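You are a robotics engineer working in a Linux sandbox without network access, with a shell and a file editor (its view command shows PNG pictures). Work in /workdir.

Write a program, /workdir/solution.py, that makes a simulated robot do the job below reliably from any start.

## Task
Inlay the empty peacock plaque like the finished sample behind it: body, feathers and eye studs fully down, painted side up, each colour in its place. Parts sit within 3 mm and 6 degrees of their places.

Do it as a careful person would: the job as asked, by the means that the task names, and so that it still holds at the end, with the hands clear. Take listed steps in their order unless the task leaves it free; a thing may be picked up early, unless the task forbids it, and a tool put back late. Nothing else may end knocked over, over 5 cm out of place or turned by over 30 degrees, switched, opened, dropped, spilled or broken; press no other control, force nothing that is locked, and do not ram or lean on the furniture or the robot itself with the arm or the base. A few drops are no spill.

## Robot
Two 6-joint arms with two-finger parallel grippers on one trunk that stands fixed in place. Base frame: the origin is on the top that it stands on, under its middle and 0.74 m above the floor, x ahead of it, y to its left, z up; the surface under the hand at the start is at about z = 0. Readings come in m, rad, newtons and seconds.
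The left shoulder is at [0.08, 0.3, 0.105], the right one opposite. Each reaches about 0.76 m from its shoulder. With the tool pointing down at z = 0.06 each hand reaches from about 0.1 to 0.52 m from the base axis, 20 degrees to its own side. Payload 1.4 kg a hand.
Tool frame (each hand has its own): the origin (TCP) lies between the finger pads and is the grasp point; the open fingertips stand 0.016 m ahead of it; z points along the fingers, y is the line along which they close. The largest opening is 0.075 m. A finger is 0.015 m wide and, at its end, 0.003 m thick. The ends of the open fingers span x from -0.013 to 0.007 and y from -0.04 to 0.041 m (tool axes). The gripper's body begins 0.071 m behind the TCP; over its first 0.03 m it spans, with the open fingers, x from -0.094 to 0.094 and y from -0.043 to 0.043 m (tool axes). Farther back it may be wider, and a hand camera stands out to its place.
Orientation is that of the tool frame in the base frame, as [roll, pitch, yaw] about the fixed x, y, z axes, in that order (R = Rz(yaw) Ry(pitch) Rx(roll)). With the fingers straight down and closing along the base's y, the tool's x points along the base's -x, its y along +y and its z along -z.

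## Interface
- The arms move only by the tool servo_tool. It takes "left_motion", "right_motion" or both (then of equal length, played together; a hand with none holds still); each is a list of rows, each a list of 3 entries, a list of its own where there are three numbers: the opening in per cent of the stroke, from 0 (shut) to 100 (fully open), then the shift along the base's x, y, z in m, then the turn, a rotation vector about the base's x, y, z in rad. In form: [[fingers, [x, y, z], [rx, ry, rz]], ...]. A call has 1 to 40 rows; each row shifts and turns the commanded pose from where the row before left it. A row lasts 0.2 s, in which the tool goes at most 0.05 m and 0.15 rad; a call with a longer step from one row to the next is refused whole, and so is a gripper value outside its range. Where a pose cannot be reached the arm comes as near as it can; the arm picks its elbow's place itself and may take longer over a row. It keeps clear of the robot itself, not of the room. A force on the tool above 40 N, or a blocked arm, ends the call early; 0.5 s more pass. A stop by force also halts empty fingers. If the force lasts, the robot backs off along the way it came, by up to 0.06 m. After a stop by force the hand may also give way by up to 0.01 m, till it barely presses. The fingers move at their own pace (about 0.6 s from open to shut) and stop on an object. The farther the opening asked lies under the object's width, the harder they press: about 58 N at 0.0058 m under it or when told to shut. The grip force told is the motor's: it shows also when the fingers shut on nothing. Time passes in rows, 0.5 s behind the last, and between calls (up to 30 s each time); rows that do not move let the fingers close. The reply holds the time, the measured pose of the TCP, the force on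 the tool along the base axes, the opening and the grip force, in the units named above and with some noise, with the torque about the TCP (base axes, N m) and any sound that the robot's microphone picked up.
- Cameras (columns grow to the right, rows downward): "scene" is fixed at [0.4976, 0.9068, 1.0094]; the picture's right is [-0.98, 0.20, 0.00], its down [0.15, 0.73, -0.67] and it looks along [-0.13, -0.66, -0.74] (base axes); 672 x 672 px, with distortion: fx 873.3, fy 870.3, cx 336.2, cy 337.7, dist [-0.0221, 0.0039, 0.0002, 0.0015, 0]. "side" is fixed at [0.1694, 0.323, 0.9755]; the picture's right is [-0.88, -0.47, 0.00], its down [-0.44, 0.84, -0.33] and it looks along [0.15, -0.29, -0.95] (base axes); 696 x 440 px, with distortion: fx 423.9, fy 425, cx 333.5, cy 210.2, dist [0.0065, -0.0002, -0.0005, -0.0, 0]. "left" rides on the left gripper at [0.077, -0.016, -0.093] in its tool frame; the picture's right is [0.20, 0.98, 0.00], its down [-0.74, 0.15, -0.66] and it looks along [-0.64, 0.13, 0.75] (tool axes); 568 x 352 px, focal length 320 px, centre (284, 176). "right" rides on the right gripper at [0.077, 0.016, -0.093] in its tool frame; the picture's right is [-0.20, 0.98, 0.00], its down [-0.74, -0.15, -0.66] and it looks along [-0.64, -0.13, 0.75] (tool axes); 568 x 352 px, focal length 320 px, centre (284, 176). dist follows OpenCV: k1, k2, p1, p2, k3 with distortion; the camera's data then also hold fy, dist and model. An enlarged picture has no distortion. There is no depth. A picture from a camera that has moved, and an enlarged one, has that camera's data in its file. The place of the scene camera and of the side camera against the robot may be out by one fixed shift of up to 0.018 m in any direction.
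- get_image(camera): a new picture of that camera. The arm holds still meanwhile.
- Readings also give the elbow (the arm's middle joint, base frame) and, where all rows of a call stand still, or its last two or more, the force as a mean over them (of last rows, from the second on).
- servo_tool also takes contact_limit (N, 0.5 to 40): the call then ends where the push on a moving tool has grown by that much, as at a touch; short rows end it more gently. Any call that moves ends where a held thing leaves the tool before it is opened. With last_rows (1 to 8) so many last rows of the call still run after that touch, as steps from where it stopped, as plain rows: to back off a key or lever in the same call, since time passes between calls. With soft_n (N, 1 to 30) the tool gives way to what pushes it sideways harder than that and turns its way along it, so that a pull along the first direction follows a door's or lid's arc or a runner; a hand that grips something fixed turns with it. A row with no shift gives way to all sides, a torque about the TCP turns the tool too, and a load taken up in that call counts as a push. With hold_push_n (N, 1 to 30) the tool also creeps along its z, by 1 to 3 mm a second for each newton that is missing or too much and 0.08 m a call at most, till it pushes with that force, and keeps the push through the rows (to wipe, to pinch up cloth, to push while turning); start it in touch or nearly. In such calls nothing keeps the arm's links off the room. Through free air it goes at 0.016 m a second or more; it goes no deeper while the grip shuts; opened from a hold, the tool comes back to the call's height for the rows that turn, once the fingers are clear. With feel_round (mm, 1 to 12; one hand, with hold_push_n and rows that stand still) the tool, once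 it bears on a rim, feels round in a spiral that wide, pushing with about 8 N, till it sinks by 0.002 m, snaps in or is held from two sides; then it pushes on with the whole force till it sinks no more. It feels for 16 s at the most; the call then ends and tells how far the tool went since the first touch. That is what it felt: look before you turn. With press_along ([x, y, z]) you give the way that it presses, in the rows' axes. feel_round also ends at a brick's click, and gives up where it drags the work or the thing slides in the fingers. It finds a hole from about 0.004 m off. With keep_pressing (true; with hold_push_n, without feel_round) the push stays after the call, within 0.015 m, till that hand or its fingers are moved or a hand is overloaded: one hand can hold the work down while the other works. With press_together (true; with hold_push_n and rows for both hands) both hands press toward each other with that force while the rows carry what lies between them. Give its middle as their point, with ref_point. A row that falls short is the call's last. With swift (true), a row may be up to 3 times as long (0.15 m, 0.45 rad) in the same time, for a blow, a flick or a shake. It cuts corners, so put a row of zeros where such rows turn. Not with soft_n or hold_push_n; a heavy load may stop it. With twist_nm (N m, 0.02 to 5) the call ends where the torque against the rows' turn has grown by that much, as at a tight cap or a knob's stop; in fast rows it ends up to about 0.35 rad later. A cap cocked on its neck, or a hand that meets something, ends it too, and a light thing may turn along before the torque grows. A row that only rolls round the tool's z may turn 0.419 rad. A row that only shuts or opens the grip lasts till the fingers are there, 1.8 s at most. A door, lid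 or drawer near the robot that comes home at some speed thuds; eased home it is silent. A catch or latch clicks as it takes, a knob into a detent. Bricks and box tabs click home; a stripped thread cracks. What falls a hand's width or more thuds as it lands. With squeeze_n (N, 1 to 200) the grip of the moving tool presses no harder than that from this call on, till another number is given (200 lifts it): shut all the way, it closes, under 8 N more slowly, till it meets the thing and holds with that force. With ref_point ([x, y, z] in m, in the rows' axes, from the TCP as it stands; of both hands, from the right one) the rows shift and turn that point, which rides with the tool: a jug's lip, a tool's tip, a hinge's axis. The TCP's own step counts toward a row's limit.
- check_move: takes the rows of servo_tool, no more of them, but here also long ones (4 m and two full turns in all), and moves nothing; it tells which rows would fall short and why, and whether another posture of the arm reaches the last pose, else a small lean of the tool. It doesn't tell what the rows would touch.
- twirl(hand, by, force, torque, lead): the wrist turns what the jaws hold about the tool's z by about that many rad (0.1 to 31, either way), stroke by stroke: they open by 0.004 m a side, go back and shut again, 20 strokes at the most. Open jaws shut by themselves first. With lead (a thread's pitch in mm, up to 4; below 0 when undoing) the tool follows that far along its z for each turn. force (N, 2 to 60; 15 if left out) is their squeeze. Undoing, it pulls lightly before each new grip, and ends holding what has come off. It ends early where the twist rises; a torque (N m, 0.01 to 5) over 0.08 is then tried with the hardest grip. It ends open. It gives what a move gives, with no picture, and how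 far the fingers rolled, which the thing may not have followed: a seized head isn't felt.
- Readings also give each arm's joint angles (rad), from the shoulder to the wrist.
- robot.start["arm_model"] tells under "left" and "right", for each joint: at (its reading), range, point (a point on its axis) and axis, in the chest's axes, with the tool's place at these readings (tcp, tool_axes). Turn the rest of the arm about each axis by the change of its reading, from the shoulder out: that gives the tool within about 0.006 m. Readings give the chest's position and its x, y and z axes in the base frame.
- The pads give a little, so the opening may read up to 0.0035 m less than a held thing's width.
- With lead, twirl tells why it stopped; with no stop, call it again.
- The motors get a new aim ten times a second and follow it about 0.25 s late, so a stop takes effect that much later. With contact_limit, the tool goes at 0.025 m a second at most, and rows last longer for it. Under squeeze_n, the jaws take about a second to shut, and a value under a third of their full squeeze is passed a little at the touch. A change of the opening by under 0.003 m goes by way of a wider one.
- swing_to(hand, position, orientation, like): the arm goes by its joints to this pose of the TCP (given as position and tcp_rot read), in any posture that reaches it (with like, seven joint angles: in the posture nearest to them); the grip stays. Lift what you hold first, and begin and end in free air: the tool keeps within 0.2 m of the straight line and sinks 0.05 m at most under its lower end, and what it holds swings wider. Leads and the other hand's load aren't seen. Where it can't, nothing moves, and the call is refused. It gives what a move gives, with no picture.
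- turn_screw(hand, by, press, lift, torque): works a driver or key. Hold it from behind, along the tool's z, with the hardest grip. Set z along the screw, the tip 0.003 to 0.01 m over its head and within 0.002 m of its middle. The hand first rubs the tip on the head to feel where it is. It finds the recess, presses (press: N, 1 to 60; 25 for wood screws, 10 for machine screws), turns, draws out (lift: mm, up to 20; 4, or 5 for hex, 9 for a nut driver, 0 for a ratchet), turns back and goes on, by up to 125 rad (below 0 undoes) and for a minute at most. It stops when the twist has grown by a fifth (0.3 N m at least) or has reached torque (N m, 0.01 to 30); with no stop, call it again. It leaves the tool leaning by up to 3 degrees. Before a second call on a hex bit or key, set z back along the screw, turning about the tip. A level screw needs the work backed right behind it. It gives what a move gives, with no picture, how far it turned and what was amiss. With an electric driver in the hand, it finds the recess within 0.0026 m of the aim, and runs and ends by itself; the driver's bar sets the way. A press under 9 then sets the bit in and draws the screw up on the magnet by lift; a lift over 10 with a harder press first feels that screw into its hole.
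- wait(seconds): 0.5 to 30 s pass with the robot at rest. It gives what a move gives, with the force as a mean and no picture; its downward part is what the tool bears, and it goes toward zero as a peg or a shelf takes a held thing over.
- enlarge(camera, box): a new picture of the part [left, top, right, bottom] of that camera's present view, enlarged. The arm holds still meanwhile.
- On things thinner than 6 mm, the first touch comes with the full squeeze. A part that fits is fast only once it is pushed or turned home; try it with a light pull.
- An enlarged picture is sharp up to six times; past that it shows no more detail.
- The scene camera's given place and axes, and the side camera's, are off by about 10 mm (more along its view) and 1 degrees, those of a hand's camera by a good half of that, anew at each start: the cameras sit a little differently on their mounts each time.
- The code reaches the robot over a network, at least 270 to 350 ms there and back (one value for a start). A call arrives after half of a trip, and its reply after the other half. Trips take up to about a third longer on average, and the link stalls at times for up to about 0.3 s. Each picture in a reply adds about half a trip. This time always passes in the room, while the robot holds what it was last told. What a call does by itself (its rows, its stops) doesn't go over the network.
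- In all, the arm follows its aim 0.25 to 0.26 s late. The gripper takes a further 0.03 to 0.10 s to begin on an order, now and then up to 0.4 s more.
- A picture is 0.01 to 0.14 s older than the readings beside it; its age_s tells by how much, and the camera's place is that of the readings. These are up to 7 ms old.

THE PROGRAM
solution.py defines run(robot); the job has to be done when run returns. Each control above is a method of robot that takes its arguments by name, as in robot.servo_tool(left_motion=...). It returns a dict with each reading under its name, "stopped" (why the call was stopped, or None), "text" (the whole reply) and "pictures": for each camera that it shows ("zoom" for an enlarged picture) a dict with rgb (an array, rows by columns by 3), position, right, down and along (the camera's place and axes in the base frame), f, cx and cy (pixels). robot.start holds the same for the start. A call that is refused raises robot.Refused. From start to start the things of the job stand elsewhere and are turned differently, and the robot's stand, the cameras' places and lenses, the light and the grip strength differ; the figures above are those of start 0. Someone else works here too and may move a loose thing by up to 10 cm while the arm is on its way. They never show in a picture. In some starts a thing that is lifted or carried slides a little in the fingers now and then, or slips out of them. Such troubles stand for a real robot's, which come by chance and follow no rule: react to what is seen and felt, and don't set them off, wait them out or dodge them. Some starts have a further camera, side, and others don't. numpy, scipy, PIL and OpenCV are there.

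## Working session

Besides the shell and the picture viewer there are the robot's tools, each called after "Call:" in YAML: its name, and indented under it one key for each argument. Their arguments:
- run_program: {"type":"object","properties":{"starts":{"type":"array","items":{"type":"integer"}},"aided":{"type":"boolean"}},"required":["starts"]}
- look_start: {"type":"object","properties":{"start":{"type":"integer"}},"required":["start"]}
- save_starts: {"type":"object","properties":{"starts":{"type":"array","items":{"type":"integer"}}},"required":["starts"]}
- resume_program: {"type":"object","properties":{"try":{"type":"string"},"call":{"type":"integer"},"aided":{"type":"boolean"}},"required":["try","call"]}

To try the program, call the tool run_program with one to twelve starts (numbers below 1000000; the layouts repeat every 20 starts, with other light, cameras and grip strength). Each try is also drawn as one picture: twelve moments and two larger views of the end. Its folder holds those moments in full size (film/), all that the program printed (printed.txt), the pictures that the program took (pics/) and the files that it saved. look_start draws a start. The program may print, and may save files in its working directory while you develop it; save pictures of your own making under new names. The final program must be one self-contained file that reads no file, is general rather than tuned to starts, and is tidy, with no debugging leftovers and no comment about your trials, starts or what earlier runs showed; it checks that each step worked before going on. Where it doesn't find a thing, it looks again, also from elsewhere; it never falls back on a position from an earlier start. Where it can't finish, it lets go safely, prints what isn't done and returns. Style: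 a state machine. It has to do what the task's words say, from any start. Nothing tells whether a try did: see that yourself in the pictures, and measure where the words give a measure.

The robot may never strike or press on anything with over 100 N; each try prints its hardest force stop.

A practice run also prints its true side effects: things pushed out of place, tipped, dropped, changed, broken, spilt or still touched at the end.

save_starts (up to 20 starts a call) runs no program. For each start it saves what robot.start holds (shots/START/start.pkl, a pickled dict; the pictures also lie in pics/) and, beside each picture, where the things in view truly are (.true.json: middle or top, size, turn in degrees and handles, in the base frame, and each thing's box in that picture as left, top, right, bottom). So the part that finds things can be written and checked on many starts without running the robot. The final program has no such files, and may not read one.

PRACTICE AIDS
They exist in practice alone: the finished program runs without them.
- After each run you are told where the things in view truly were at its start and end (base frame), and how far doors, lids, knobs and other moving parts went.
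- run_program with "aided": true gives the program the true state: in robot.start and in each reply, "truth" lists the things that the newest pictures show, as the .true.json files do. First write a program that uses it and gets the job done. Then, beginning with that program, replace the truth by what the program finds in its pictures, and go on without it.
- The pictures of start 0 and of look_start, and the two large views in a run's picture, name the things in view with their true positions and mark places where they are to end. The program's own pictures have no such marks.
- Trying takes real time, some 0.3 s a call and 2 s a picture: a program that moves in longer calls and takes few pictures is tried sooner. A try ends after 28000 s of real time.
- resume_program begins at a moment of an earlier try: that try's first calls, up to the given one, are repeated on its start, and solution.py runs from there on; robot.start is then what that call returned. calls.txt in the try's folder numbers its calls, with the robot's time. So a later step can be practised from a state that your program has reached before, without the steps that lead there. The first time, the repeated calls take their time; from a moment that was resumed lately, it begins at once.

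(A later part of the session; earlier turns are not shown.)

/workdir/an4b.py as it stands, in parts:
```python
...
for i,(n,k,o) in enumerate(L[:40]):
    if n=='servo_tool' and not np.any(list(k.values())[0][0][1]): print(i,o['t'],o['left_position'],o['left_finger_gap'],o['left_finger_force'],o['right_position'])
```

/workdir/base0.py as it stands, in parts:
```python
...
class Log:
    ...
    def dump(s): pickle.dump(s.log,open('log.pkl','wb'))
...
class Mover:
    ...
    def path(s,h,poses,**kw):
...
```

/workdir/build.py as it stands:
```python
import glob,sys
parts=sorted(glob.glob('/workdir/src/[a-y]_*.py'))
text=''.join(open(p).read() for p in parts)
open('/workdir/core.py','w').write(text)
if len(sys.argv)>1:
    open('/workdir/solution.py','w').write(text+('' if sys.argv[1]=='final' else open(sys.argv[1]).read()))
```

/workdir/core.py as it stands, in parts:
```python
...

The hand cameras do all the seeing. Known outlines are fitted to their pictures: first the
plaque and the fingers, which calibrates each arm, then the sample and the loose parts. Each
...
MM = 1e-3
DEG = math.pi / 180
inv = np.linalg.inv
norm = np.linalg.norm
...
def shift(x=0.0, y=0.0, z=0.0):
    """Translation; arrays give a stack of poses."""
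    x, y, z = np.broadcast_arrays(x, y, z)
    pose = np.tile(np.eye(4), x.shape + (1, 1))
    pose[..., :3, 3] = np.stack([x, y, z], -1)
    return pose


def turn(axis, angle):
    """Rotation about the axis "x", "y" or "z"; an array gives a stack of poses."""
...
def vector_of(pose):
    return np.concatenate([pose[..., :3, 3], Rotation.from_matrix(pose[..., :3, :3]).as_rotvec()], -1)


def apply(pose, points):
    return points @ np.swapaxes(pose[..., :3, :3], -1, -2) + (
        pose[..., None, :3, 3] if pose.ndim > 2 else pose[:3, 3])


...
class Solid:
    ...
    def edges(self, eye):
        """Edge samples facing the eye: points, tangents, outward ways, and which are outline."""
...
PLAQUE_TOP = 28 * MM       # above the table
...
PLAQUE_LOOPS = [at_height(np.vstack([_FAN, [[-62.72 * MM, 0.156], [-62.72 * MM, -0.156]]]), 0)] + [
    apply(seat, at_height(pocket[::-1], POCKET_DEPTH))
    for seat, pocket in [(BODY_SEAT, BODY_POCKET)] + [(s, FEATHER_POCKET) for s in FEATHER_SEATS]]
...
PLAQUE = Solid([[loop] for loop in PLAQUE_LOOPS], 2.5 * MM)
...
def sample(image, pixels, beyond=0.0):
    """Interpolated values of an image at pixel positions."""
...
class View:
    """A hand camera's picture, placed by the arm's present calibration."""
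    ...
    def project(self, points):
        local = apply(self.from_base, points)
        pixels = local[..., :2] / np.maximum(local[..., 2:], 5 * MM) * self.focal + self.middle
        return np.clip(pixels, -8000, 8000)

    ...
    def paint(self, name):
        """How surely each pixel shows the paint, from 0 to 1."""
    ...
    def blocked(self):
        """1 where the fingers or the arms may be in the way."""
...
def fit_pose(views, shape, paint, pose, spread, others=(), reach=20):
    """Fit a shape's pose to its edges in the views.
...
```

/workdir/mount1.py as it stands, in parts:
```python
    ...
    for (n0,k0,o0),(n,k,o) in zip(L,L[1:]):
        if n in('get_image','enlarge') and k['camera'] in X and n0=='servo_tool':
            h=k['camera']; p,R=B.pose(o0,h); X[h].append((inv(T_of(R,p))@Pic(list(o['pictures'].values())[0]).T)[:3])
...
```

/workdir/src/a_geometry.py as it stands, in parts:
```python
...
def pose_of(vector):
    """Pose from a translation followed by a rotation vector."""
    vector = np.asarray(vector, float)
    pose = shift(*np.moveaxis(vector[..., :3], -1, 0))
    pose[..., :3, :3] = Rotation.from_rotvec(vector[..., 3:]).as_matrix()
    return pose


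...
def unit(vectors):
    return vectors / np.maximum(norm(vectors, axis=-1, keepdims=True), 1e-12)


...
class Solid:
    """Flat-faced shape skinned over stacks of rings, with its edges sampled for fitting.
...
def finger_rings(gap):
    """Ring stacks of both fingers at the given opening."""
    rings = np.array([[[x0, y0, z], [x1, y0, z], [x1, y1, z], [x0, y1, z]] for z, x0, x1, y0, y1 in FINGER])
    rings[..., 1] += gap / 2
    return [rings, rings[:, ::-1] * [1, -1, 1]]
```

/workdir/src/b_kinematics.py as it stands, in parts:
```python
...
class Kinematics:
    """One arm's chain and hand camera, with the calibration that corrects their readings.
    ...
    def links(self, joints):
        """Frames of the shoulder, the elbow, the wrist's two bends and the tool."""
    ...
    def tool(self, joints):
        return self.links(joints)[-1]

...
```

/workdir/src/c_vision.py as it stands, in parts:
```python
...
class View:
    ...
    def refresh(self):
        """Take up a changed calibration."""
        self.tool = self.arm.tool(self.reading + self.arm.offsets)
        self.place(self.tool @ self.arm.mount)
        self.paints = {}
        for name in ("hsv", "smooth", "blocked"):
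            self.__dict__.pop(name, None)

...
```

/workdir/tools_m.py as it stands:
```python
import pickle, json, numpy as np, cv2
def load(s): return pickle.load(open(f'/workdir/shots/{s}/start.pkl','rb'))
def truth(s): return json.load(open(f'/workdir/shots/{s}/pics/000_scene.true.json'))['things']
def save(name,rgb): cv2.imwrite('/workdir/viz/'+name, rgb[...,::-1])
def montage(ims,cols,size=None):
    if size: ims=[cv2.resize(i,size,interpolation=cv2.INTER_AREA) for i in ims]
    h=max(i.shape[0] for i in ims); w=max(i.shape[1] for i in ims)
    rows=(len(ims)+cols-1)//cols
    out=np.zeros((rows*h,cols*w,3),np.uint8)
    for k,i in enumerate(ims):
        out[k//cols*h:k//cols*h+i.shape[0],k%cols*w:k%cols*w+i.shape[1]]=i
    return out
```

```bash
cd /workdir && cat > src/d_finding.py <<'EOF'


# -------------------------------------------------------------------------------- finding

def plan_view(view, values, frame, half, cell):
    """A picture's values laid out on a square of the frame's xy plane, with 0 where it is unseen."""
    ticks = np.arange(-round(half / cell), round(half / cell) + 1) * cell
    x, y = np.meshgrid(ticks, ticks)
    pixels = view.project(apply(frame, np.stack([x, y, 0 * x], -1)))
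    return sample(values * (1 - view.blocked), pixels)


def match_outline(plan, loops, cell, rim, headings):
    """The pose in a plan at which the filled loops best cover its positive cells, and the score."""
    half = round((max(norm(loop[:, :2], axis=1).max() for loop in loops) + rim) / cell)
    plan = cv2.copyMakeBorder(plan, half, half, half, half, cv2.BORDER_CONSTANT, value=0)
    brush = cv2.getStructuringElement(cv2.MORPH_ELLIPSE, (2 * round(rim / cell) + 1,) * 2)
    best = -np.inf, None
    for angle in headings:
        filled = np.zeros((2 * half + 1,) * 2, np.float32)
        turned = [loop[:, :2] @ turn("z", angle)[:2, :2].T / cell + half for loop in loops]
        cv2.fillPoly(filled, [np.int32(np.round(loop * 16)) for loop in turned], 1, shift=4)
        template = 2 * filled - cv2.dilate(filled, brush)
        scores = cv2.matchTemplate(plan, template, cv2.TM_CCORR) / np.abs(template).sum()
        _, score, _, place = cv2.minMaxLoc(scores)
        if score > best[0]:
            best = score, shift(*(np.array(place) - len(scores) // 2) * cell) @ turn("z", angle)
    return best


def find_plaque(view, guess, within):
    """Fit the plaque, which may lie that far from the guess, to a picture of a roughly known camera."""
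    plan = plan_view(view, 2 * view.paint("cream") - 1, guess, 0.17 + within, 3 * MM)
    _, pose = match_outline(plan, PLAQUE_LOOPS, 3 * MM, 15 * MM, np.arange(-15, 16, 3) * DEG)
    return fit_pose([view], PLAQUE, "cream", guess @ pose, [0.02] * 3 + [4 * DEG] * 3, reach=20)
EOF
python3 build.py && cat > off.py <<'EOF'
import pickle, time, numpy as np, cv2
from core import *
from tools_m import save, montage, load, truth
np.set_printoptions(precision=2,suppress=True,linewidth=170)
class FakeArm(Kinematics):
    def __init__(s,side):
        super().__init__(side); s.white=np.ones(3); s.calibrated=False
def views_of(run):
    L=pickle.load(open(f'/workdir/runs/{run}/log.pkl','rb'))
    arms={'left':FakeArm(1),'right':FakeArm(-1)}; out=[]; gap={'left':.075,'right':.075}
    for n,k,o in L:
        for h in gap:
            if isinstance(o,dict) and h+'_finger_gap' in o: gap[h]=o[h+'_finger_gap']
        if n in('get_image','enlarge') and k['camera'] in arms:
            h=k['camera']; out.append((h,n,View(arms[h],list(o['pictures'].values())[0],gap[h])))
    return arms,out
def draw(view,items,gain=1.0,up=1,blocked=True):
    im=np.clip(view.rgb*float(gain),0,255).astype('u1')
    if up>1: im=cv2.resize(im,None,fx=up,fy=up,interpolation=cv2.INTER_CUBIC)
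    if blocked:
        cs,_=cv2.findContours(view.blocked.astype('u1'),cv2.RETR_LIST,cv2.CHAIN_APPROX_SIMPLE)
        cv2.drawContours(im,[c*up for c in cs],-1,(255,255,0),1)
    for it in items:
        shape,pose=it[:2]; col=it[2] if len(it)>2 else (255,0,255)
        p=shape.edges(apply(inv(pose),view.eye))[0]
        for u in (view.project(apply(pose,p))+.5)*up-.5:
            if 0<=u[0]<im.shape[1]-1 and 0<=u[1]<im.shape[0]-1: im[int(round(u[1])),int(round(u[0]))]=col
    return im
def v6(T): v=vector_of(T); return np.r_[v[:3]*1e3,v[3:]/DEG]
EOF
cat > t1.py <<'EOF'
from off import *
for run in ('003_start3','003_start5'):
    arms,V=views_of(run); ims=[]
    for h,n,v in V:
        t=time.time(); f=find_plaque(v,shift(0.317,0.08,PLAQUE_TOP),0.15)
        print(h,v6(f.pose),round(f.support,2),f.count,round(time.time()-t,2),np.sqrt(np.diag(f.covariance))*[1e3,1e3,1e3,57,57,57])
        ims.append(draw(v,[(PLAQUE,f.pose)]))
    save(f't1_{run}.png',montage(ims[:3]+ims[22:25],2))
    break
EOF
python3 t1.py
```

```text
left [313.44  79.56  22.96  -0.01   2.78   1.31] 1.0 606 0.14 [0.09 0.23 0.23 0.08 0.1  0.05]
left [314.15  80.85  29.09   0.63   2.21   1.49] 1.0 440 0.11 [0.1  0.15 0.14 0.07 0.08 0.07]
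left [314.69  82.56  20.11   0.13   2.86   1.54] 1.0 658 0.12 [0.09 0.37 0.38 0.1  0.12 0.06]
left [316.44  85.62  22.63   0.69   1.94   1.44] 1.0 390 0.13 [0.11 0.19 0.35 0.15 0.13 0.07]
left [321.02  86.79  21.53   0.9    1.49   1.24] 1.0 695 0.13 [0.09 0.09 0.25 0.12 0.16 0.05]
left [320.67  86.46  19.14   0.66   2.1    1.56] 1.0 610 0.12 [0.19 0.37 0.46 0.1  0.13 0.07]
left [320.49  87.03  24.33   1.05   1.4    1.22] 0.99 499 0.11 [0.08 0.14 0.33 0.13 0.13 0.05]
left [320.22  87.05  26.37   1.08   1.37   1.62] 1.0 460 0.12 [0.11 0.11 0.36 0.15 0.17 0.06]
left [320.93  87.52  19.66   0.96   1.93   1.34] 1.0 547 0.12 [0.22 0.38 0.5  0.12 0.12 0.07]
left [319.11  79.69  27.04   0.15   3.51   1.64] 1.0 633 0.13 [0.11 0.17 0.22 0.08 0.13 0.07]
left [322.07  91.46  23.94   1.13   2.56   1.49] 1.0 640 0.13 [0.16 0.13 0.17 0.08 0.08 0.08]
left [321.73  86.19  27.02   0.64   3.79   1.54] 1.0 467 0.12 [0.09 0.1  0.15 0.06 0.08 0.05]
left [317.32  93.14  24.3    0.74   3.33   1.24] 1.0 563 0.13 [0.15 0.13 0.24 0.09 0.11 0.08]
left [312.64  90.45  27.75   0.29   3.9    1.37] 1.0 555 0.12 [0.08 0.12 0.3  0.13 0.16 0.06]
left [316.63  88.64  19.24   0.04   3.82   0.52] 0.99 492 0.12 [0.29 0.14 0.62 0.14 0.19 0.07]
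left [315.22  88.64  21.21  -0.19   4.2    0.86] 1.0 567 0.12 [0.14 0.14 0.44 0.1  0.21 0.08]
left [316.32  90.64  24.33   0.31   3.61   0.89] 1.0 456 0.12 [0.11 0.14 0.27 0.1  0.12 0.07]
left [317.71  89.36  31.52   0.29   3.81   1.68] 0.99 425 0.12 [0.08 0.09 0.13 0.08 0.09 0.05]
left [321.12  96.65  28.62   1.05   2.6    1.71] 1.0 575 0.12 [0.15 0.11 0.14 0.07 0.07 0.08]
left [317.67  86.32  26.91  -0.63   4.16   1.28] 0.99 383 0.12 [0.09 0.09 0.22 0.12 0.11 0.05]
left [319.89  92.88  23.55   0.4    3.23   1.22] 1.0 527 0.12 [0.19 0.18 0.32 0.09 0.12 0.06]
left [317.33  91.95  30.4    0.26   3.21   1.84] 1.0 466 0.13 [0.09 0.1  0.12 0.07 0.08 0.05]
right [320.4   87.89  32.66   0.12  -2.71   0.11] 1.0 582 0.12 [0.09 0.14 0.12 0.07 0.06 0.07]
right [316.6   90.08  48.72   2.07  -2.18  -1.11] 1.0 534 0.12 [0.1  0.14 0.16 0.09 0.09 0.06]
right [314.32  92.91  49.1    2.25  -2.47  -0.75] 0.99 522 0.12 [0.1  0.12 0.2  0.11 0.1  0.05]
right [312.08  96.12  43.36   2.33  -2.7   -0.01] 0.99 451 0.12 [0.09 0.1  0.18 0.1  0.11 0.04]
right [320.5   91.96  46.39   2.03  -2.3   -1.23] 1.0 649 0.13 [0.08 0.18 0.22 0.07 0.11 0.05]
right [318.03  95.48  44.56   2.07  -2.25  -0.44] 1.0 574 0.13 [0.09 0.23 0.36 0.1  0.14 0.07]
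right [315.76  92.23  38.84   1.67  -2.46  -0.75] 1.0 445 0.13 [0.08 0.14 0.15 0.06 0.08 0.06]
right [322.41  88.93  41.24   1.02  -2.21  -0.44] 1.0 587 0.13 [0.15 0.15 0.3  0.1  0.16 0.07]
right [322.62  86.75  37.19   0.59  -2.15  -0.31] 1.0 605 0.12 [0.1  0.12 0.27 0.12 0.13 0.06]
right [319.32  85.92  31.85   0.39  -2.26  -0.59] 1.0 453 0.12 [0.09 0.12 0.22 0.08 0.11 0.07]
right [315.92  92.07  43.31   1.77  -2.31  -0.58] 1.0 570 0.13 [0.13 0.1  0.13 0.06 0.06 0.06]
right [320.9   89.66  39.13   1.28  -2.11  -0.88] 1.0 589 0.13 [0.11 0.11 0.2  0.09 0.11 0.06]
right [321.35  86.5   34.69   0.54  -2.2   -0.47] 1.0 560 0.13 [0.09 0.11 0.25 0.1  0.15 0.05]
right [317.36  87.68  41.48   1.21  -2.08  -0.77] 1.0 551 0.13 [0.14 0.12 0.23 0.08 0.1  0.06]
right [314.73  91.39  40.48   1.7   -2.21  -0.66] 1.0 518 0.15 [0.1  0.1  0.18 0.07 0.09 0.05]
right [318.49  92.54  42.49   1.79  -2.34  -0.66] 0.99 570 0.14 [0.16 0.12 0.36 0.1  0.15 0.07]
right [319.07  85.39  33.89   0.36  -2.29  -0.6 ] 0.99 431 0.12 [0.09 0.12 0.33 0.15 0.18 0.05]
right [315.31  92.15  44.77   2.14  -2.11  -1.11] 1.0 475 0.1 [0.14 0.11 0.28 0.1  0.11 0.07]
right [319.86  87.72  42.74   1.53  -2.1   -1.28] 1.0 612 0.08 [0.2  0.17 0.44 0.11 0.19 0.09]
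right [316.62  87.35  34.36   0.92  -2.05  -0.4 ] 1.0 427 0.08 [0.08 0.1  0.21 0.12 0.14 0.05]
right [312.34  93.75  48.85   3.29  -1.37  -1.09] 1.0 665 0.09 [0.45 0.2  0.42 0.11 0.12 0.14]
right [322.6   90.34  37.34   1.07  -2.51  -0.58] 1.0 490 0.08 [0.11 0.12 0.52 0.17 0.26 0.07]
```

View /workdir/viz/t1_003_start3.png

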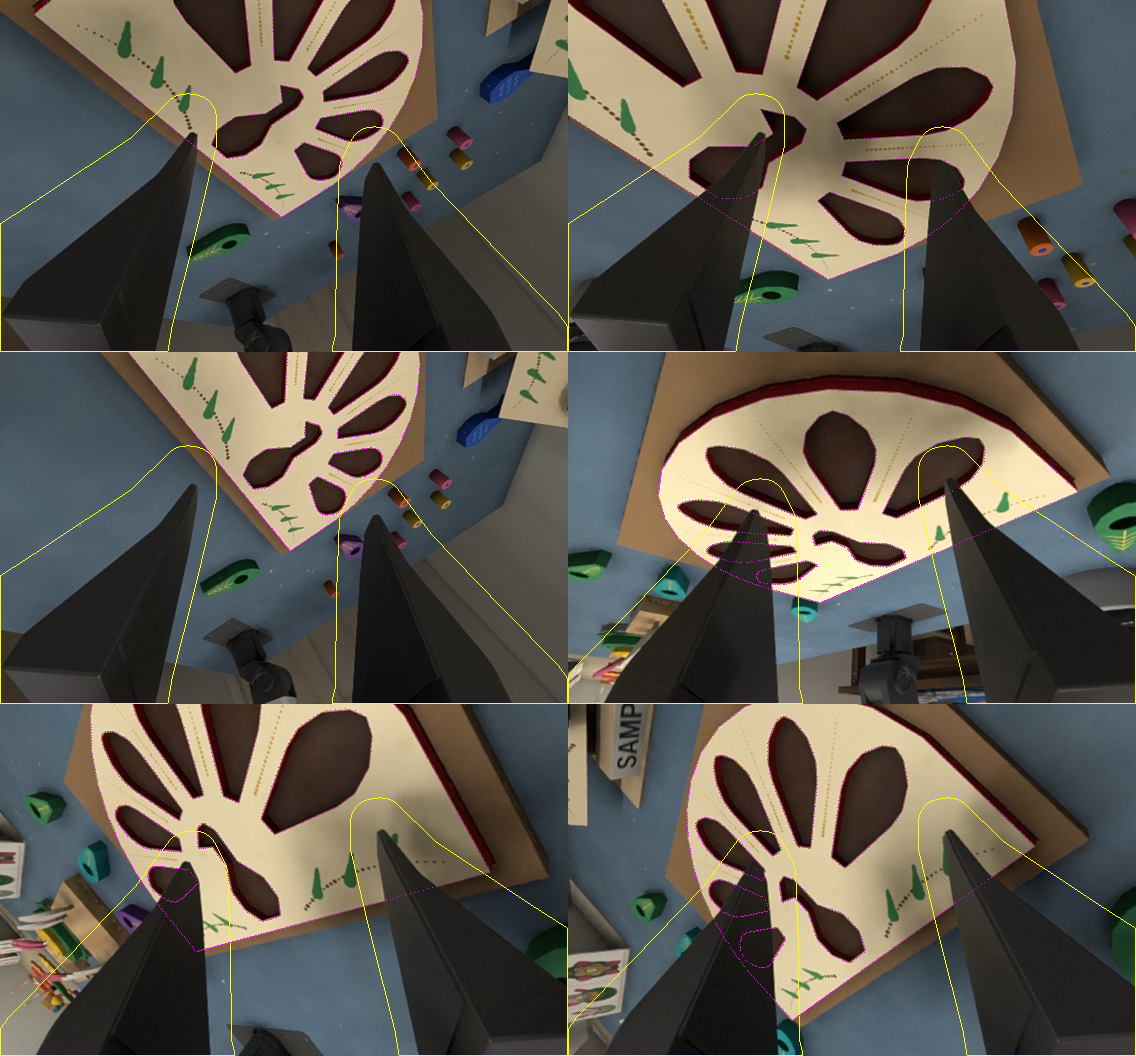

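```bash
cd /workdir && cat >> src/d_finding.py <<'EOF'


def whitening(covariance, shift_noise, turn_noise):
    """Matrix that scales a pose error to units of its uncertainty."""
    floor = np.diag([shift_noise ** 2] * 3 + [turn_noise ** 2] * 3)
    return inv(np.linalg.cholesky(covariance + floor))


def calibrate(arms, sightings, fingers, plaque):
    """Solve for the arms' joint offsets and camera mounts, and for the level plaque's pose.

    sightings holds (view, fit of the plaque in the camera's frame), and fingers maps an arm to
    the fit of its tool in the camera's frame. Returns the plaque and each sighting's error.
    """
    spread = np.array([1, 1, 1.5, 3, 3, 3] * 1) * DEG, np.array([6 * MM] * 3 + [0.6 * DEG] * 3)
    spread = np.tile(np.concatenate(spread), len(arms))
    scales = [whitening(fit.covariance, 0.6 * MM, 0.15 * DEG) for _, fit in sightings]

    def adopt(values):
        for arm, own in zip(arms, values[3:].reshape(-1, 12)):
            arm.offsets, arm.mount = own[:6], arm.told_mount @ pose_of(own[6:])
        return plaque @ shift(*values[:2]) @ turn("z", values[2])

    def errors(values):
        place = adopt(values)
        seen = [scale @ vector_of(inv(view.arm.tool(view.reading + view.arm.offsets) @ view.arm.mount @ fit.pose) @ place)
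                for (view, fit), scale in zip(sightings, scales)]
        held = [whitening(fit.covariance, 0.4 * MM, 0.3 * DEG) @ vector_of(inv(arm.mount @ fit.pose))
                for arm, fit in fingers.items()]
        return np.concatenate(seen + held + [values[3:] / spread])

    result = least_squares(errors, np.zeros(3 + len(spread)), loss="soft_l1", f_scale=2, x_scale=0.01)
    misses = errors(result.x)[:6 * len(sightings)].reshape(-1, 6)
    return adopt(result.x), norm(misses, axis=1)
EOF
python3 build.py && cat > t2.py <<'EOF'
from off import *
from dataclasses import replace
out={}
for run in ('003_start3','003_start5'):
    arms,V=views_of(run); S=[]
    for h,n,v in V:
        f=find_plaque(v,shift(0.317,0.08,PLAQUE_TOP),0.15); S.append((v,replace(f,pose=v.from_base@f.pose)))
    t=time.time(); pl,m=calibrate(list(arms.values()),S,{},shift(0.317,0.08,PLAQUE_TOP))
    print(v6(pl),m,time.time()-t)
    for h,a in arms.items():
        print(h,a.offsets/DEG,v6(inv(a.told_mount)@a.mount))
        vs=[v for hh,n,v in V if hh==h]
        comp=np.max([v.rgb for v in vs],0); v=vs[0]; v.refresh(); v.rgb=comp
        out[run,h]=(comp,a.mount,v.gap)
        F=Solid(finger_rings(v.gap),2*MM)
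        save(f't2_{run}_{h}.png',draw(v,[(F,v.tool)],2.0,2,False)[160:])
pickle.dump(out,open('fing.pkl','wb'))
save('t2_all.png',montage([cv2.imread(f'viz/t2_003_start3_{h}.png')[...,::-1] for h in arms],1))
EOF
python3 t2.py
```

```text
[322.49  72.66  28.     0.     0.    -2.08] [2.44 3.26 3.72 2.69 1.9  3.62 3.38 2.52 1.94 3.11 1.24 1.74 1.81 1.89 1.85 1.46 1.97 2.03 2.38 3.01 2.3  2.19 5.66 2.02 2.49 4.3  5.31 3.25 1.71 1.86 2.52 1.94 1.87
 2.82 2.47 2.9  3.06 1.72 3.44 1.64 2.93 3.1  4.43 2.51] 2.885157823562622
left [-2.09  0.09 -0.19 -2.46  0.84 -1.69] [-0.58 -4.99 -4.33 -0.37 -0.38 -0.21]
right [-2.84  0.08  0.79  1.88  1.66  0.98] [ 1.45 -3.46  4.37 -0.25 -0.05 -0.14]
[309.75 126.85  28.     0.     0.    -0.56] [4.42 3.31 5.45 1.44 2.22 1.25 2.2  1.86 2.75 1.16 2.48 3.01 2.22 1.78 2.82 2.27 3.84 1.51 1.98 2.26 5.38 1.94 3.   1.06 2.96 2.   2.59 3.82 1.4  1.3  2.47 2.48 2.08
 2.59 1.86 1.91 1.38 2.31 1.82 1.95 2.22 2.29 2.1  1.93] 4.018817663192749
left [ 0.75  0.26  0.3   1.83 -2.81  0.06] [ 3.6  -2.22  2.71  0.02  0.05 -0.06]
right [-1.19  0.23  0.74  3.09  0.71 -0.66] [-4.34  1.95  8.6  -0.6   0.02  0.18]
```

View /workdir/viz/t2_all.png

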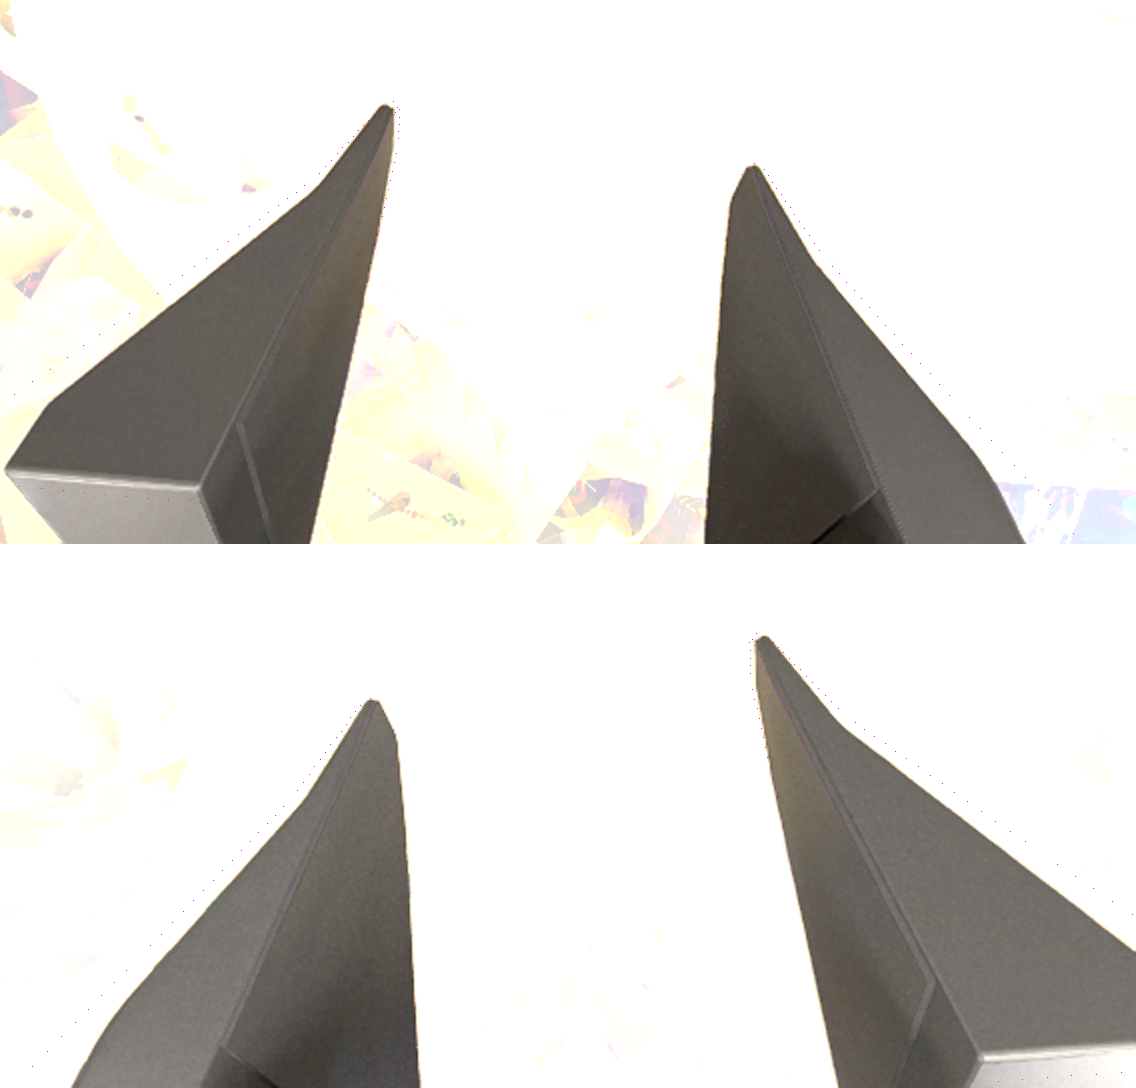

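```bash
cd /workdir && cat err2.py; python3 - <<'EOF'
import json,glob
for s in (3,5,12):
    for f in glob.glob(f'/workdir/shots/{s}/pics/*.true.json'):
        for t in json.load(open(f))['things']:
            if 'plaque' in t['name']: print(s,f[-20:],t['name'],t['centre'],t['yaw'])
EOF
```

```text
from err1 import *
import sys
def frames(h,q):
    s=B.SIDE[h]; R=B.rz(-s*q[0]); o=np.array([0.06,0.3*s,0.105]); pts=[o]; ax=[np.array([0,0,-s*1.])]
    p=o+R@[0.02,0,0]; pts.append(p); ax.append(R[:,1])
    R=R@B.ry(q[1]); p=p+R@[0,0,0.264]; pts.append(p); ax.append(R[:,1])
    R=R@B.ry(q[3]-np.pi/2); p=p+R@[0.245,0,0.06]; pts.append(p); ax.append(R[:,1])
    R=R@B.ry(q[4]-np.pi/2); p=p+R@[0,0,-0.074]; pts.append(p); ax.append(s*R[:,0])
    R=R@B.rx(s*(q[5]-np.pi/2)); pts.append(p); ax.append(s*R[:,2]); R=R@B.rz(s*q[6])@B.DOWN
    return np.array(pts),np.array(ax),p+R@[0.01,0,0.07]
def grav(h,q):
    pts,ax,cg=frames(h,q); M=[(1,1.4,(pts[1]+pts[2])/2),(2,1.0,(pts[2]+pts[3])/2),(3,.45,(pts[3]+pts[4])/2),(4,.35,pts[4]),(5,.7,cg)]
    return np.array([sum(np.cross(c-pts[j],[0,0,-9.81*m])@ax[j] for k,m,c in M if k>=j) for j in range(6)])
allX={h:exp6(np.mean([log6(inv(d['Tt'])@d['Tc']) for (r,hh),D in data.items() if hh==h for d in D],0)) for h in B.SIDE}
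for (run,h),D in data.items():
    prev=None
    for d in D:
        T=d['Tc']@inv(allX[h]); d['q']=B.ik(h,T[:3,3],T[:3,:3]); d['g']=grav(h,d['q'])
        d['dir']=np.sign(d['q']-prev)[J] if prev is not None else np.zeros(6); prev=d['q']
    m=np.mean([d['q'][J] for d in D],0); 
    for d in D: d['dq']=d['q'][J]-m
feats={'const':[], 'gain':[lambda d:d['dq']], 'grav':[lambda d:d['g']/3], 'dir':[lambda d:d['dir']],'gsign':[lambda d:np.tanh(d['g']*10)],
 'grav+dir':[lambda d:d['g']/3,lambda d:d['dir']],'gain+dir':[lambda d:d['dq'],lambda d:d['dir']],'gain+grav':[lambda d:d['dq'],lambda d:d['g']/3],'all':[lambda d:d['dq'],lambda d:d['g']/3,lambda d:d['dir']]}
if __name__=='__main__':
 for name,F in feats.items():
  print(name)
  for (run,h),D in data.items():
    X0=allX[h]
    def res(x):
        R=[]
        for d in D:
            q=d['q'].copy(); q[J]+=x[:6]+sum(f(d)*x[18+6*i:24+6*i] for i,f in enumerate(F))
            T=exp6(x[12:18]*[1,1,1,0,0,0])@FK(h,q)@exp6(x[6:12])@X0
            e=log6(inv(T)@d['true']); R.append(e*[1e3,1e3,1e3,200,200,200])
        return np.r_[np.ravel(R),x[:6]/0.03*.3,x[6:9]/.005*.3,x[9:12]/.01*.3,x[12:18]/.001*.3,x[18:]/0.03*.3]
    s=least_squares(res,np.zeros(18+6*len(F))); r=s.fun[:6*len(D)].reshape(-1,6)
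    print('  rms',r[:,:3].std().round(2),np.degrees(r[:,3:].std()/200).round(2),'dq',np.degrees(s.x[:6]).round(1),*np.degrees(s.x[18:]).reshape(-1,6).round(1), s.x[6:9]*1e3)
3 s/000_side.true.json empty peacock plaque [0.364, 0.08, 0.02] -90.0
3 s/000_side.true.json plaque jig [0.364, 0.08, 0.009] -90.0
3 /000_scene.true.json empty peacock plaque [0.364, 0.08, 0.02] -90.0
3 /000_scene.true.json plaque jig [0.364, 0.08, 0.009] -90.0
3 /000_right.true.json empty peacock plaque [0.364, 0.08, 0.02] -90.0
3 /000_right.true.json plaque jig [0.364, 0.08, 0.009] -90.0
3 s/000_left.true.json empty peacock plaque [0.364, 0.08, 0.02] -90.0
3 s/000_left.true.json plaque jig [0.364, 0.08, 0.009] -90.0
5 s/000_side.true.json empty peacock plaque [0.364, 0.13, 0.02] -90.0
5 s/000_side.true.json plaque jig [0.364, 0.13, 0.009] -90.0
5 /000_scene.true.json empty peacock plaque [0.364, 0.13, 0.02] -90.0
5 /000_scene.true.json plaque jig [0.364, 0.13, 0.009] -90.0
5 /000_right.true.json empty peacock plaque [0.364, 0.13, 0.02] -90.0
5 /000_right.true.json plaque jig [0.364, 0.13, 0.009] -90.0
5 s/000_left.true.json empty peacock plaque [0.364, 0.13, 0.02] -90.0
5 s/000_left.true.json plaque jig [0.364, 0.13, 0.009] -90.0
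12 s/000_side.true.json empty peacock plaque [0.364, 0.08, 0.02] -90.0
12 s/000_side.true.json plaque jig [0.364, 0.08, 0.009] -90.0
12 /000_scene.true.json empty peacock plaque [0.364, 0.08, 0.02] -90.0
12 /000_scene.true.json plaque jig [0.364, 0.08, 0.009] -90.0
12 /000_right.true.json empty peacock plaque [0.364, 0.08, 0.02] -90.0
12 /000_right.true.json plaque jig [0.364, 0.08, 0.009] -90.0
12 s/000_left.true.json empty peacock plaque [0.364, 0.08, 0.02] -90.0
12 s/000_left.true.json plaque jig [0.364, 0.08, 0.009] -90.0
```

```bash
cd /workdir && cat > t3.py <<'EOF'
from off import *
from dataclasses import replace
import os
if not os.path.exists('sight.pkl'):
    D={}
    for run,y in (('003_start3',.08),('003_start5',.13)):
        arms,V=views_of(run); D[run]=[]
        for h,n,v in V:
            f=find_plaque(v,shift(0.317,0.08,PLAQUE_TOP),0.15); D[run].append((h,v.reading,v.from_base@f.pose,f.covariance))
    pickle.dump(D,open('sight.pkl','wb'))
D=pickle.load(open('sight.pkl','rb'))
K={'left':Kinematics(1),'right':Kinematics(-1)}
def grav(k,q):
    sh,el,pi,sw,tl=k.links(q); P=lambda T:T[...,:3,3]
    pts=[P(sh),P(sh),P(el),P(pi),P(sw),P(sw)]; ax=[0*P(sh),sh[...,:3,1],el[...,:3,1],pi[...,:3,1],sw[...,:3,0],-tl[...,:3,2]]
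    M=[(1,1.4,(P(sh)+P(el))/2),(2,1.0,(P(el)+P(pi))/2),(3,.45,(P(pi)+P(sw))/2),(4,.35,P(sw)),(5,.7,P(tl@shift(-.034,0,-.096)))]
    return np.stack([sum((np.cross(c-pts[j],[0,0,-9.81*m])*ax[j]).sum(-1) for kk,m,c in M if kk>=j) for j in range(6)],-1)
for run,y in (('003_start3',.08),('003_start5',.13)):
  for mode in ('const','grav','gain','f','grav+f','grav+dir'):
   for h,k in K.items():
    S=[d for d in D[run] if d[0]==h]; q=np.array([d[1] for d in S]); T=np.array([d[2] for d in S]); W=np.array([whitening(d[3],.6*MM,.15*DEG) for d in S]); g=grav(k,q)
    dr=np.sign(np.diff(q,axis=0,prepend=q[:1]))
    true=shift(.317,y,.028); rad=unit(true[:2,3]-k.foot[:2])
    def res(x):
        qq=q+x[:6]+('grav' in mode)*g*x[14:20]+('gain' in mode)*(q-q.mean(0))*x[14:20]*3+('dir' in mode)*dr*x[21:27]
        TT=T.copy(); TT[:,2,3]*=1+x[20]*('f' in mode)
        pl=shift(*rad*x[12])@true@turn('z',x[13])
        e=vector_of(inv(k.tool(qq)@k.told_mount@pose_of(x[6:12])@TT)@pl)
        return np.r_[np.einsum('nij,nj->ni',W,e).ravel(),x[:6]/(3*DEG),x[6:9]/.006,x[9:12]/(.6*DEG),x[14:20]/(.7*DEG),x[20]/.01,x[21:27]/(.3*DEG)]
    s=least_squares(res,np.zeros(27),x_scale=.01); x=s.x
    print(run,h,mode.ljust(8),'cost',round(s.cost),'radial',round(x[12]*1e3,1),'yaw',round(x[13]/DEG,2),'dq',x[:6]/DEG,'m',x[6:9]*1e3,'ex',x[14:20]/DEG,round(x[20]*100,2),x[21:27]/DEG if 'dir' in mode else '')
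EOF
python3 t3.py
```

```text
003_start3 left const    cost 66 radial 8.3 yaw -1.93 dq [-1.77 -0.01 -0.02 -2.53  0.81 -1.85] m [-0.54 -4.76 -4.58] ex [0. 0. 0. 0. 0. 0.] 0.0 
003_start3 right const    cost 103 radial -3.7 yaw -0.82 dq [-1.79  0.01  1.02  1.72  1.72  1.16] m [ 1.47 -3.13  3.75] ex [0. 0. 0. 0. 0. 0.] 0.0 
003_start3 left grav     cost 60 radial 7.7 yaw -1.95 dq [-1.78 -0.39 -0.92 -2.59  0.84 -1.86] m [-0.55 -4.46 -4.76] ex [ 0.    0.04  0.22 -0.05 -0.12  0.07] 0.0 
003_start3 right grav     cost 89 radial -3.0 yaw -0.82 dq [-1.78 -0.23  0.3   1.93  1.69  1.14] m [ 1.5  -4.32  5.49] ex [-0.    0.02  0.05  0.56  0.87  0.46] 0.0 
003_start3 left gain     cost 58 radial 7.5 yaw -1.94 dq [-1.77 -0.16  0.25 -2.65  0.84 -1.85] m [-0.69 -4.35 -5.06] ex [-0.01 -0.   -0.12 -0.18  0.02 -0.01] 0.0 
003_start3 right gain     cost 94 radial -4.2 yaw -0.82 dq [-1.8  -0.24  1.05  1.93  1.69  1.16] m [ 1.5  -3.73  4.73] ex [-0.   -0.04 -0.1  -0.16 -0.12 -0.02] 0.0 
003_start3 left f        cost 65 radial 8.7 yaw -1.92 dq [-1.77  0.06 -0.14 -2.49  0.82 -1.84] m [-0.54 -4.89 -5.81] ex [0. 0. 0. 0. 0. 0.] 0.58 
003_start3 right f        cost 103 radial -3.8 yaw -0.81 dq [-1.79  0.    1.03  1.72  1.72  1.16] m [ 1.47 -3.12  4.08] ex [0. 0. 0. 0. 0. 0.] -0.14 
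003_start3 left grav+f   cost 57 radial 8.3 yaw -1.93 dq [-1.78 -0.3  -1.19 -2.51  0.85 -1.84] m [-0.55 -4.76 -6.52] ex [-0.    0.05  0.23  0.   -0.1   0.06] 0.89 
003_start3 right grav+f   cost 89 radial -3.0 yaw -0.82 dq [-1.78 -0.23  0.27  1.93  1.69  1.14] m [ 1.5  -4.33  5.32] ex [0.   0.02 0.06 0.57 0.88 0.46] 0.07 
003_start3 left grav+dir cost 39 radial 8.6 yaw -1.93 dq [-1.8  -0.13 -1.63 -2.57  0.86 -1.68] m [-0.58 -4.38 -4.85] ex [ 0.    0.03  0.31 -0.23  0.06 -0.13] -0.0 [-0.1  -0.04 -0.04 -0.05  0.05 -0.17]
003_start3 right grav+dir cost 54 radial -2.2 yaw -0.74 dq [-1.78  0.26 -0.17  1.79  1.72  0.85] m [ 1.44 -3.67  4.3 ] ex [0.   0.   0.11 0.45 1.03 0.12] 0.0 [-0.14 -0.03 -0.04  0.01 -0.01 -0.4 ]
003_start5 left const    cost 87 radial -3.6 yaw 0.92 dq [ 2.03  0.39  0.13  1.87 -2.81  0.23] m [ 3.55 -2.5   2.77] ex [0. 0. 0. 0. 0. 0.] 0.0 
003_start5 right const    cost 55 radial -5.7 yaw -1.26 dq [-1.7   0.36  0.55  3.16  0.67 -0.82] m [-4.28  1.95  8.72] ex [0. 0. 0. 0. 0. 0.] 0.0 
003_start5 left grav     cost 56 radial -3.8 yaw 0.93 dq [ 2.04 -0.02 -0.64  2.27 -2.75  0.22] m [ 3.62 -3.57  4.82] ex [-0.    0.04  0.08  0.69  0.82 -0.18] 0.0 
003_start5 right grav     cost 48 radial -6.4 yaw -1.22 dq [-1.71 -0.2   0.95  3.13  0.66 -0.78] m [-4.16  1.24  9.71] ex [ 0.    0.03 -0.05  0.39  0.87  0.33] 0.0 
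003_start5 left gain     cost 79 radial -1.9 yaw 0.88 dq [ 2.01  0.73 -0.54  2.19 -2.79  0.21] m [ 3.57 -3.42  3.94] ex [-0.07 -0.12 -0.03 -0.12 -0.06  0.01] 0.0 
003_start5 right gain     cost 48 radial -5.7 yaw -1.22 dq [-1.71  0.28  0.41  3.36  0.69 -0.78] m [-4.18  1.45  9.43] ex [-0.05  0.06  0.06  0.01 -0.13 -0.01] 0.0 
003_start5 left f        cost 86 radial -4.0 yaw 0.92 dq [ 2.04  0.32  0.28  1.79 -2.81  0.22] m [ 3.55 -2.27  3.54] ex [0. 0. 0. 0. 0. 0.] -0.47 
003_start5 right f        cost 55 radial -5.8 yaw -1.26 dq [-1.7   0.33  0.59  3.15  0.67 -0.82] m [-4.29  1.97  9.32] ex [0. 0. 0. 0. 0. 0.] -0.26 
003_start5 left grav+f   cost 56 radial -3.6 yaw 0.93 dq [ 2.03  0.02 -0.75  2.31 -2.75  0.23] m [ 3.62 -3.71  4.5 ] ex [-0.    0.04  0.08  0.7   0.82 -0.18] 0.22 
003_start5 right grav+f   cost 47 radial -6.5 yaw -1.22 dq [-1.71 -0.2   1.15  3.1   0.66 -0.78] m [-4.17  1.29 10.15] ex [-0.    0.02 -0.08  0.39  0.86  0.33] -0.21 
003_start5 left grav+dir cost 37 radial -3.7 yaw 0.93 dq [ 2.    0.19 -0.34  2.02 -2.76  0.45] m [ 3.52 -3.15  3.62] ex [ 0.    0.03  0.05  0.6   0.76 -0.27] -0.0 [-0.14 -0.01 -0.02 -0.01 -0.   -0.25]
003_start5 right grav+dir cost 28 radial -5.1 yaw -1.24 dq [-1.7   0.39  0.21  3.15  0.65 -0.95] m [-4.11  1.84  8.86] ex [ 0.    0.01  0.01  0.3   0.87 -0.03] 0.0 [-0.12 -0.02 -0.02 -0.   -0.02 -0.17]
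```

```bash
cd /workdir && cat > t4.py <<'EOF'
from off import *
import core
D=pickle.load(open('fing.pkl','rb')); data=[]
for (run,h),(comp,mount,gap) in D.items():
    g=cv2.GaussianBlur(comp.max(2).astype('f4'),(0,0),.7); up=cv2.resize(g,None,fx=4,fy=4,interpolation=cv2.INTER_CUBIC)
    hi=cv2.dilate(up,np.ones((21,21))); lo=cv2.erode(up,np.ones((21,21)))
    m=np.where(hi-lo>50,up<(hi+lo)/2,up<90).astype('u1'); m=cv2.morphologyEx(m,cv2.MORPH_OPEN,np.ones((5,5)))
    cs,_=cv2.findContours(m,cv2.RETR_EXTERNAL,cv2.CHAIN_APPROX_NONE); cs=sorted(cs,key=cv2.contourArea)[-2:]
    p=np.vstack([c[::12,0] for c in cs]); p=(p+.5)/4-.5; p=p[(p[:,1]<290)&(p[:,0]>3)&(p[:,0]<564)]
    data.append((p,mount,gap,h))
F0=np.array([[-64,-94,7,4,29],[-52,-66,7,3,27],[-11,-25,7,0,7],[2,-15,6.5,0,5],[15,-5,6,0,2.5],[16,-4,5,0.3,2.2]],float)
def sd(p,hull):
    e=np.roll(hull,-1,0)-hull; t=np.clip(((p[:,None]-hull)*e).sum(2)/(e*e).sum(1),0,1)
    d=norm(p[:,None]-hull-t[...,None]*e,axis=2).min(1); c=e[:,0]*(p[:,None,1]-hull[:,1])-e[:,1]*(p[:,None,0]-hull[:,0])
    return np.where((c>0).all(1)|(c<0).all(1),-d,d)
def mnt(m,x): return shift(-.044)@turn('z',x[0]*DEG)@shift(.044)@m@pose_of(np.r_[x[1:4]*MM,x[4:7]*DEG])
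def res(x):
    core.FINGER=(F0+x[:30].reshape(6,5))*MM; R=[]
    for i,(p,m,gap,h) in enumerate(data):
        M=inv(mnt(m,x[30+7*i:37+7*i])); ds=[]
        for rings in finger_rings(gap):
            c=apply(M,rings); u=c[...,:2]/c[...,2:]*320+[283.5,175.5]
            for a,b in zip(u,u[1:]):
                v=np.vstack([a,b]); ds.append(sd(p,v[cv2.convexHull(v.astype('f4'),returnPoints=False)[:,0]]))
        R+= [np.min(ds,0)*.7, x[30+7*i:37+7*i]/[3,.5,.5,1,.15,.15,.15]]
    pr=np.tile([3,4,.3,1,3.],(6,1)); pr[4:]=[.1,.5,.3,.1,.5]; pr[3,3]=.2
    return np.concatenate(R+[x[:30]/pr.ravel()])
s=least_squares(res,np.zeros(58),loss='soft_l1',diff_step=None,max_nfev=40); print(s.cost,np.median(np.abs(s.fun)),len(s.fun))
print((F0+s.x[:30].reshape(6,5)).round(1)); print(s.x[30:].reshape(4,7))
res(s.x); ims=[]
for i,((run,h),(comp,mount,gap)) in enumerate(D.items()):
    M=mnt(mount,s.x[30+7*i:37+7*i]); print(v6(inv(Kinematics(1 if h=='left' else -1).told_mount)@M))
    im=cv2.resize(comp,None,fx=2,fy=2,interpolation=cv2.INTER_CUBIC)
    for rings in finger_rings(gap):
        c=apply(inv(M),rings); u=(c[...,:2]/c[...,2:]*320+[284,176])*2-.5
        cv2.polylines(im,list(np.int32(u*16)),True,(255,0,255),1,cv2.LINE_AA,4); cv2.polylines(im,list(np.int32(u.transpose(1,0,2)*16)),False,(0,200,255),1,cv2.LINE_AA,4)
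    ims.append(im[220:640,150:1000])
save('t4.png',montage(ims[1:3],1))
EOF
python3 t4.py
```

```text
9.225900557681303 0.06220533433304277 903
[[-64.4 -94.    7.    4.   26.9]
 [-53.3 -65.3   6.9   3.1  24.2]
 [-12.4 -28.2   6.8   0.5   7.1]
 [  1.5 -16.6   6.5  -0.1   4.9]
 [ 15.   -4.9   6.2   0.    2.7]
 [ 16.   -4.    5.    0.3   2.2]]
[[ 0.31  0.49 -0.19  0.41  0.06  0.01 -0.1 ]
 [-0.29 -0.38 -0.01 -0.19  0.02 -0.03  0.05]
 [-0.4   0.45 -0.44  0.29  0.01  0.04 -0.05]
 [ 0.55  0.16  0.15 -0.12 -0.02  0.04 -0.  ]]
[ 0.6  -5.14 -3.88 -0.31 -0.57 -0.07]Traceback (most recent call last):
  File "/workdir/t4.py", line 36, in <module>
    cv2.polylines(im,list(np.int32(u*16)),True,(255,0,255),1,cv2.LINE_AA,4); cv2.polylines(im,list(np.int32(u.transpose(1,0,2)*16)),False,(0,200,255),1,cv2.LINE_AA,4)
                                                                             ~~~~~~~~~~~~~^^^^^^^^^^^^^^^^^^^^^^^^^^^^^^^^^^^^^^^^^^^^^^^^^^^^^^^^^^^^^^^^^^^^^^^^^^^^
cv2.error: OpenCV(4.12.0) /io/opencv/modules/imgproc/src/drawing.cpp:2458: error: (-215:Assertion failed) p.checkVector(2, CV_32S) >= 0 in function 'polylines'
```

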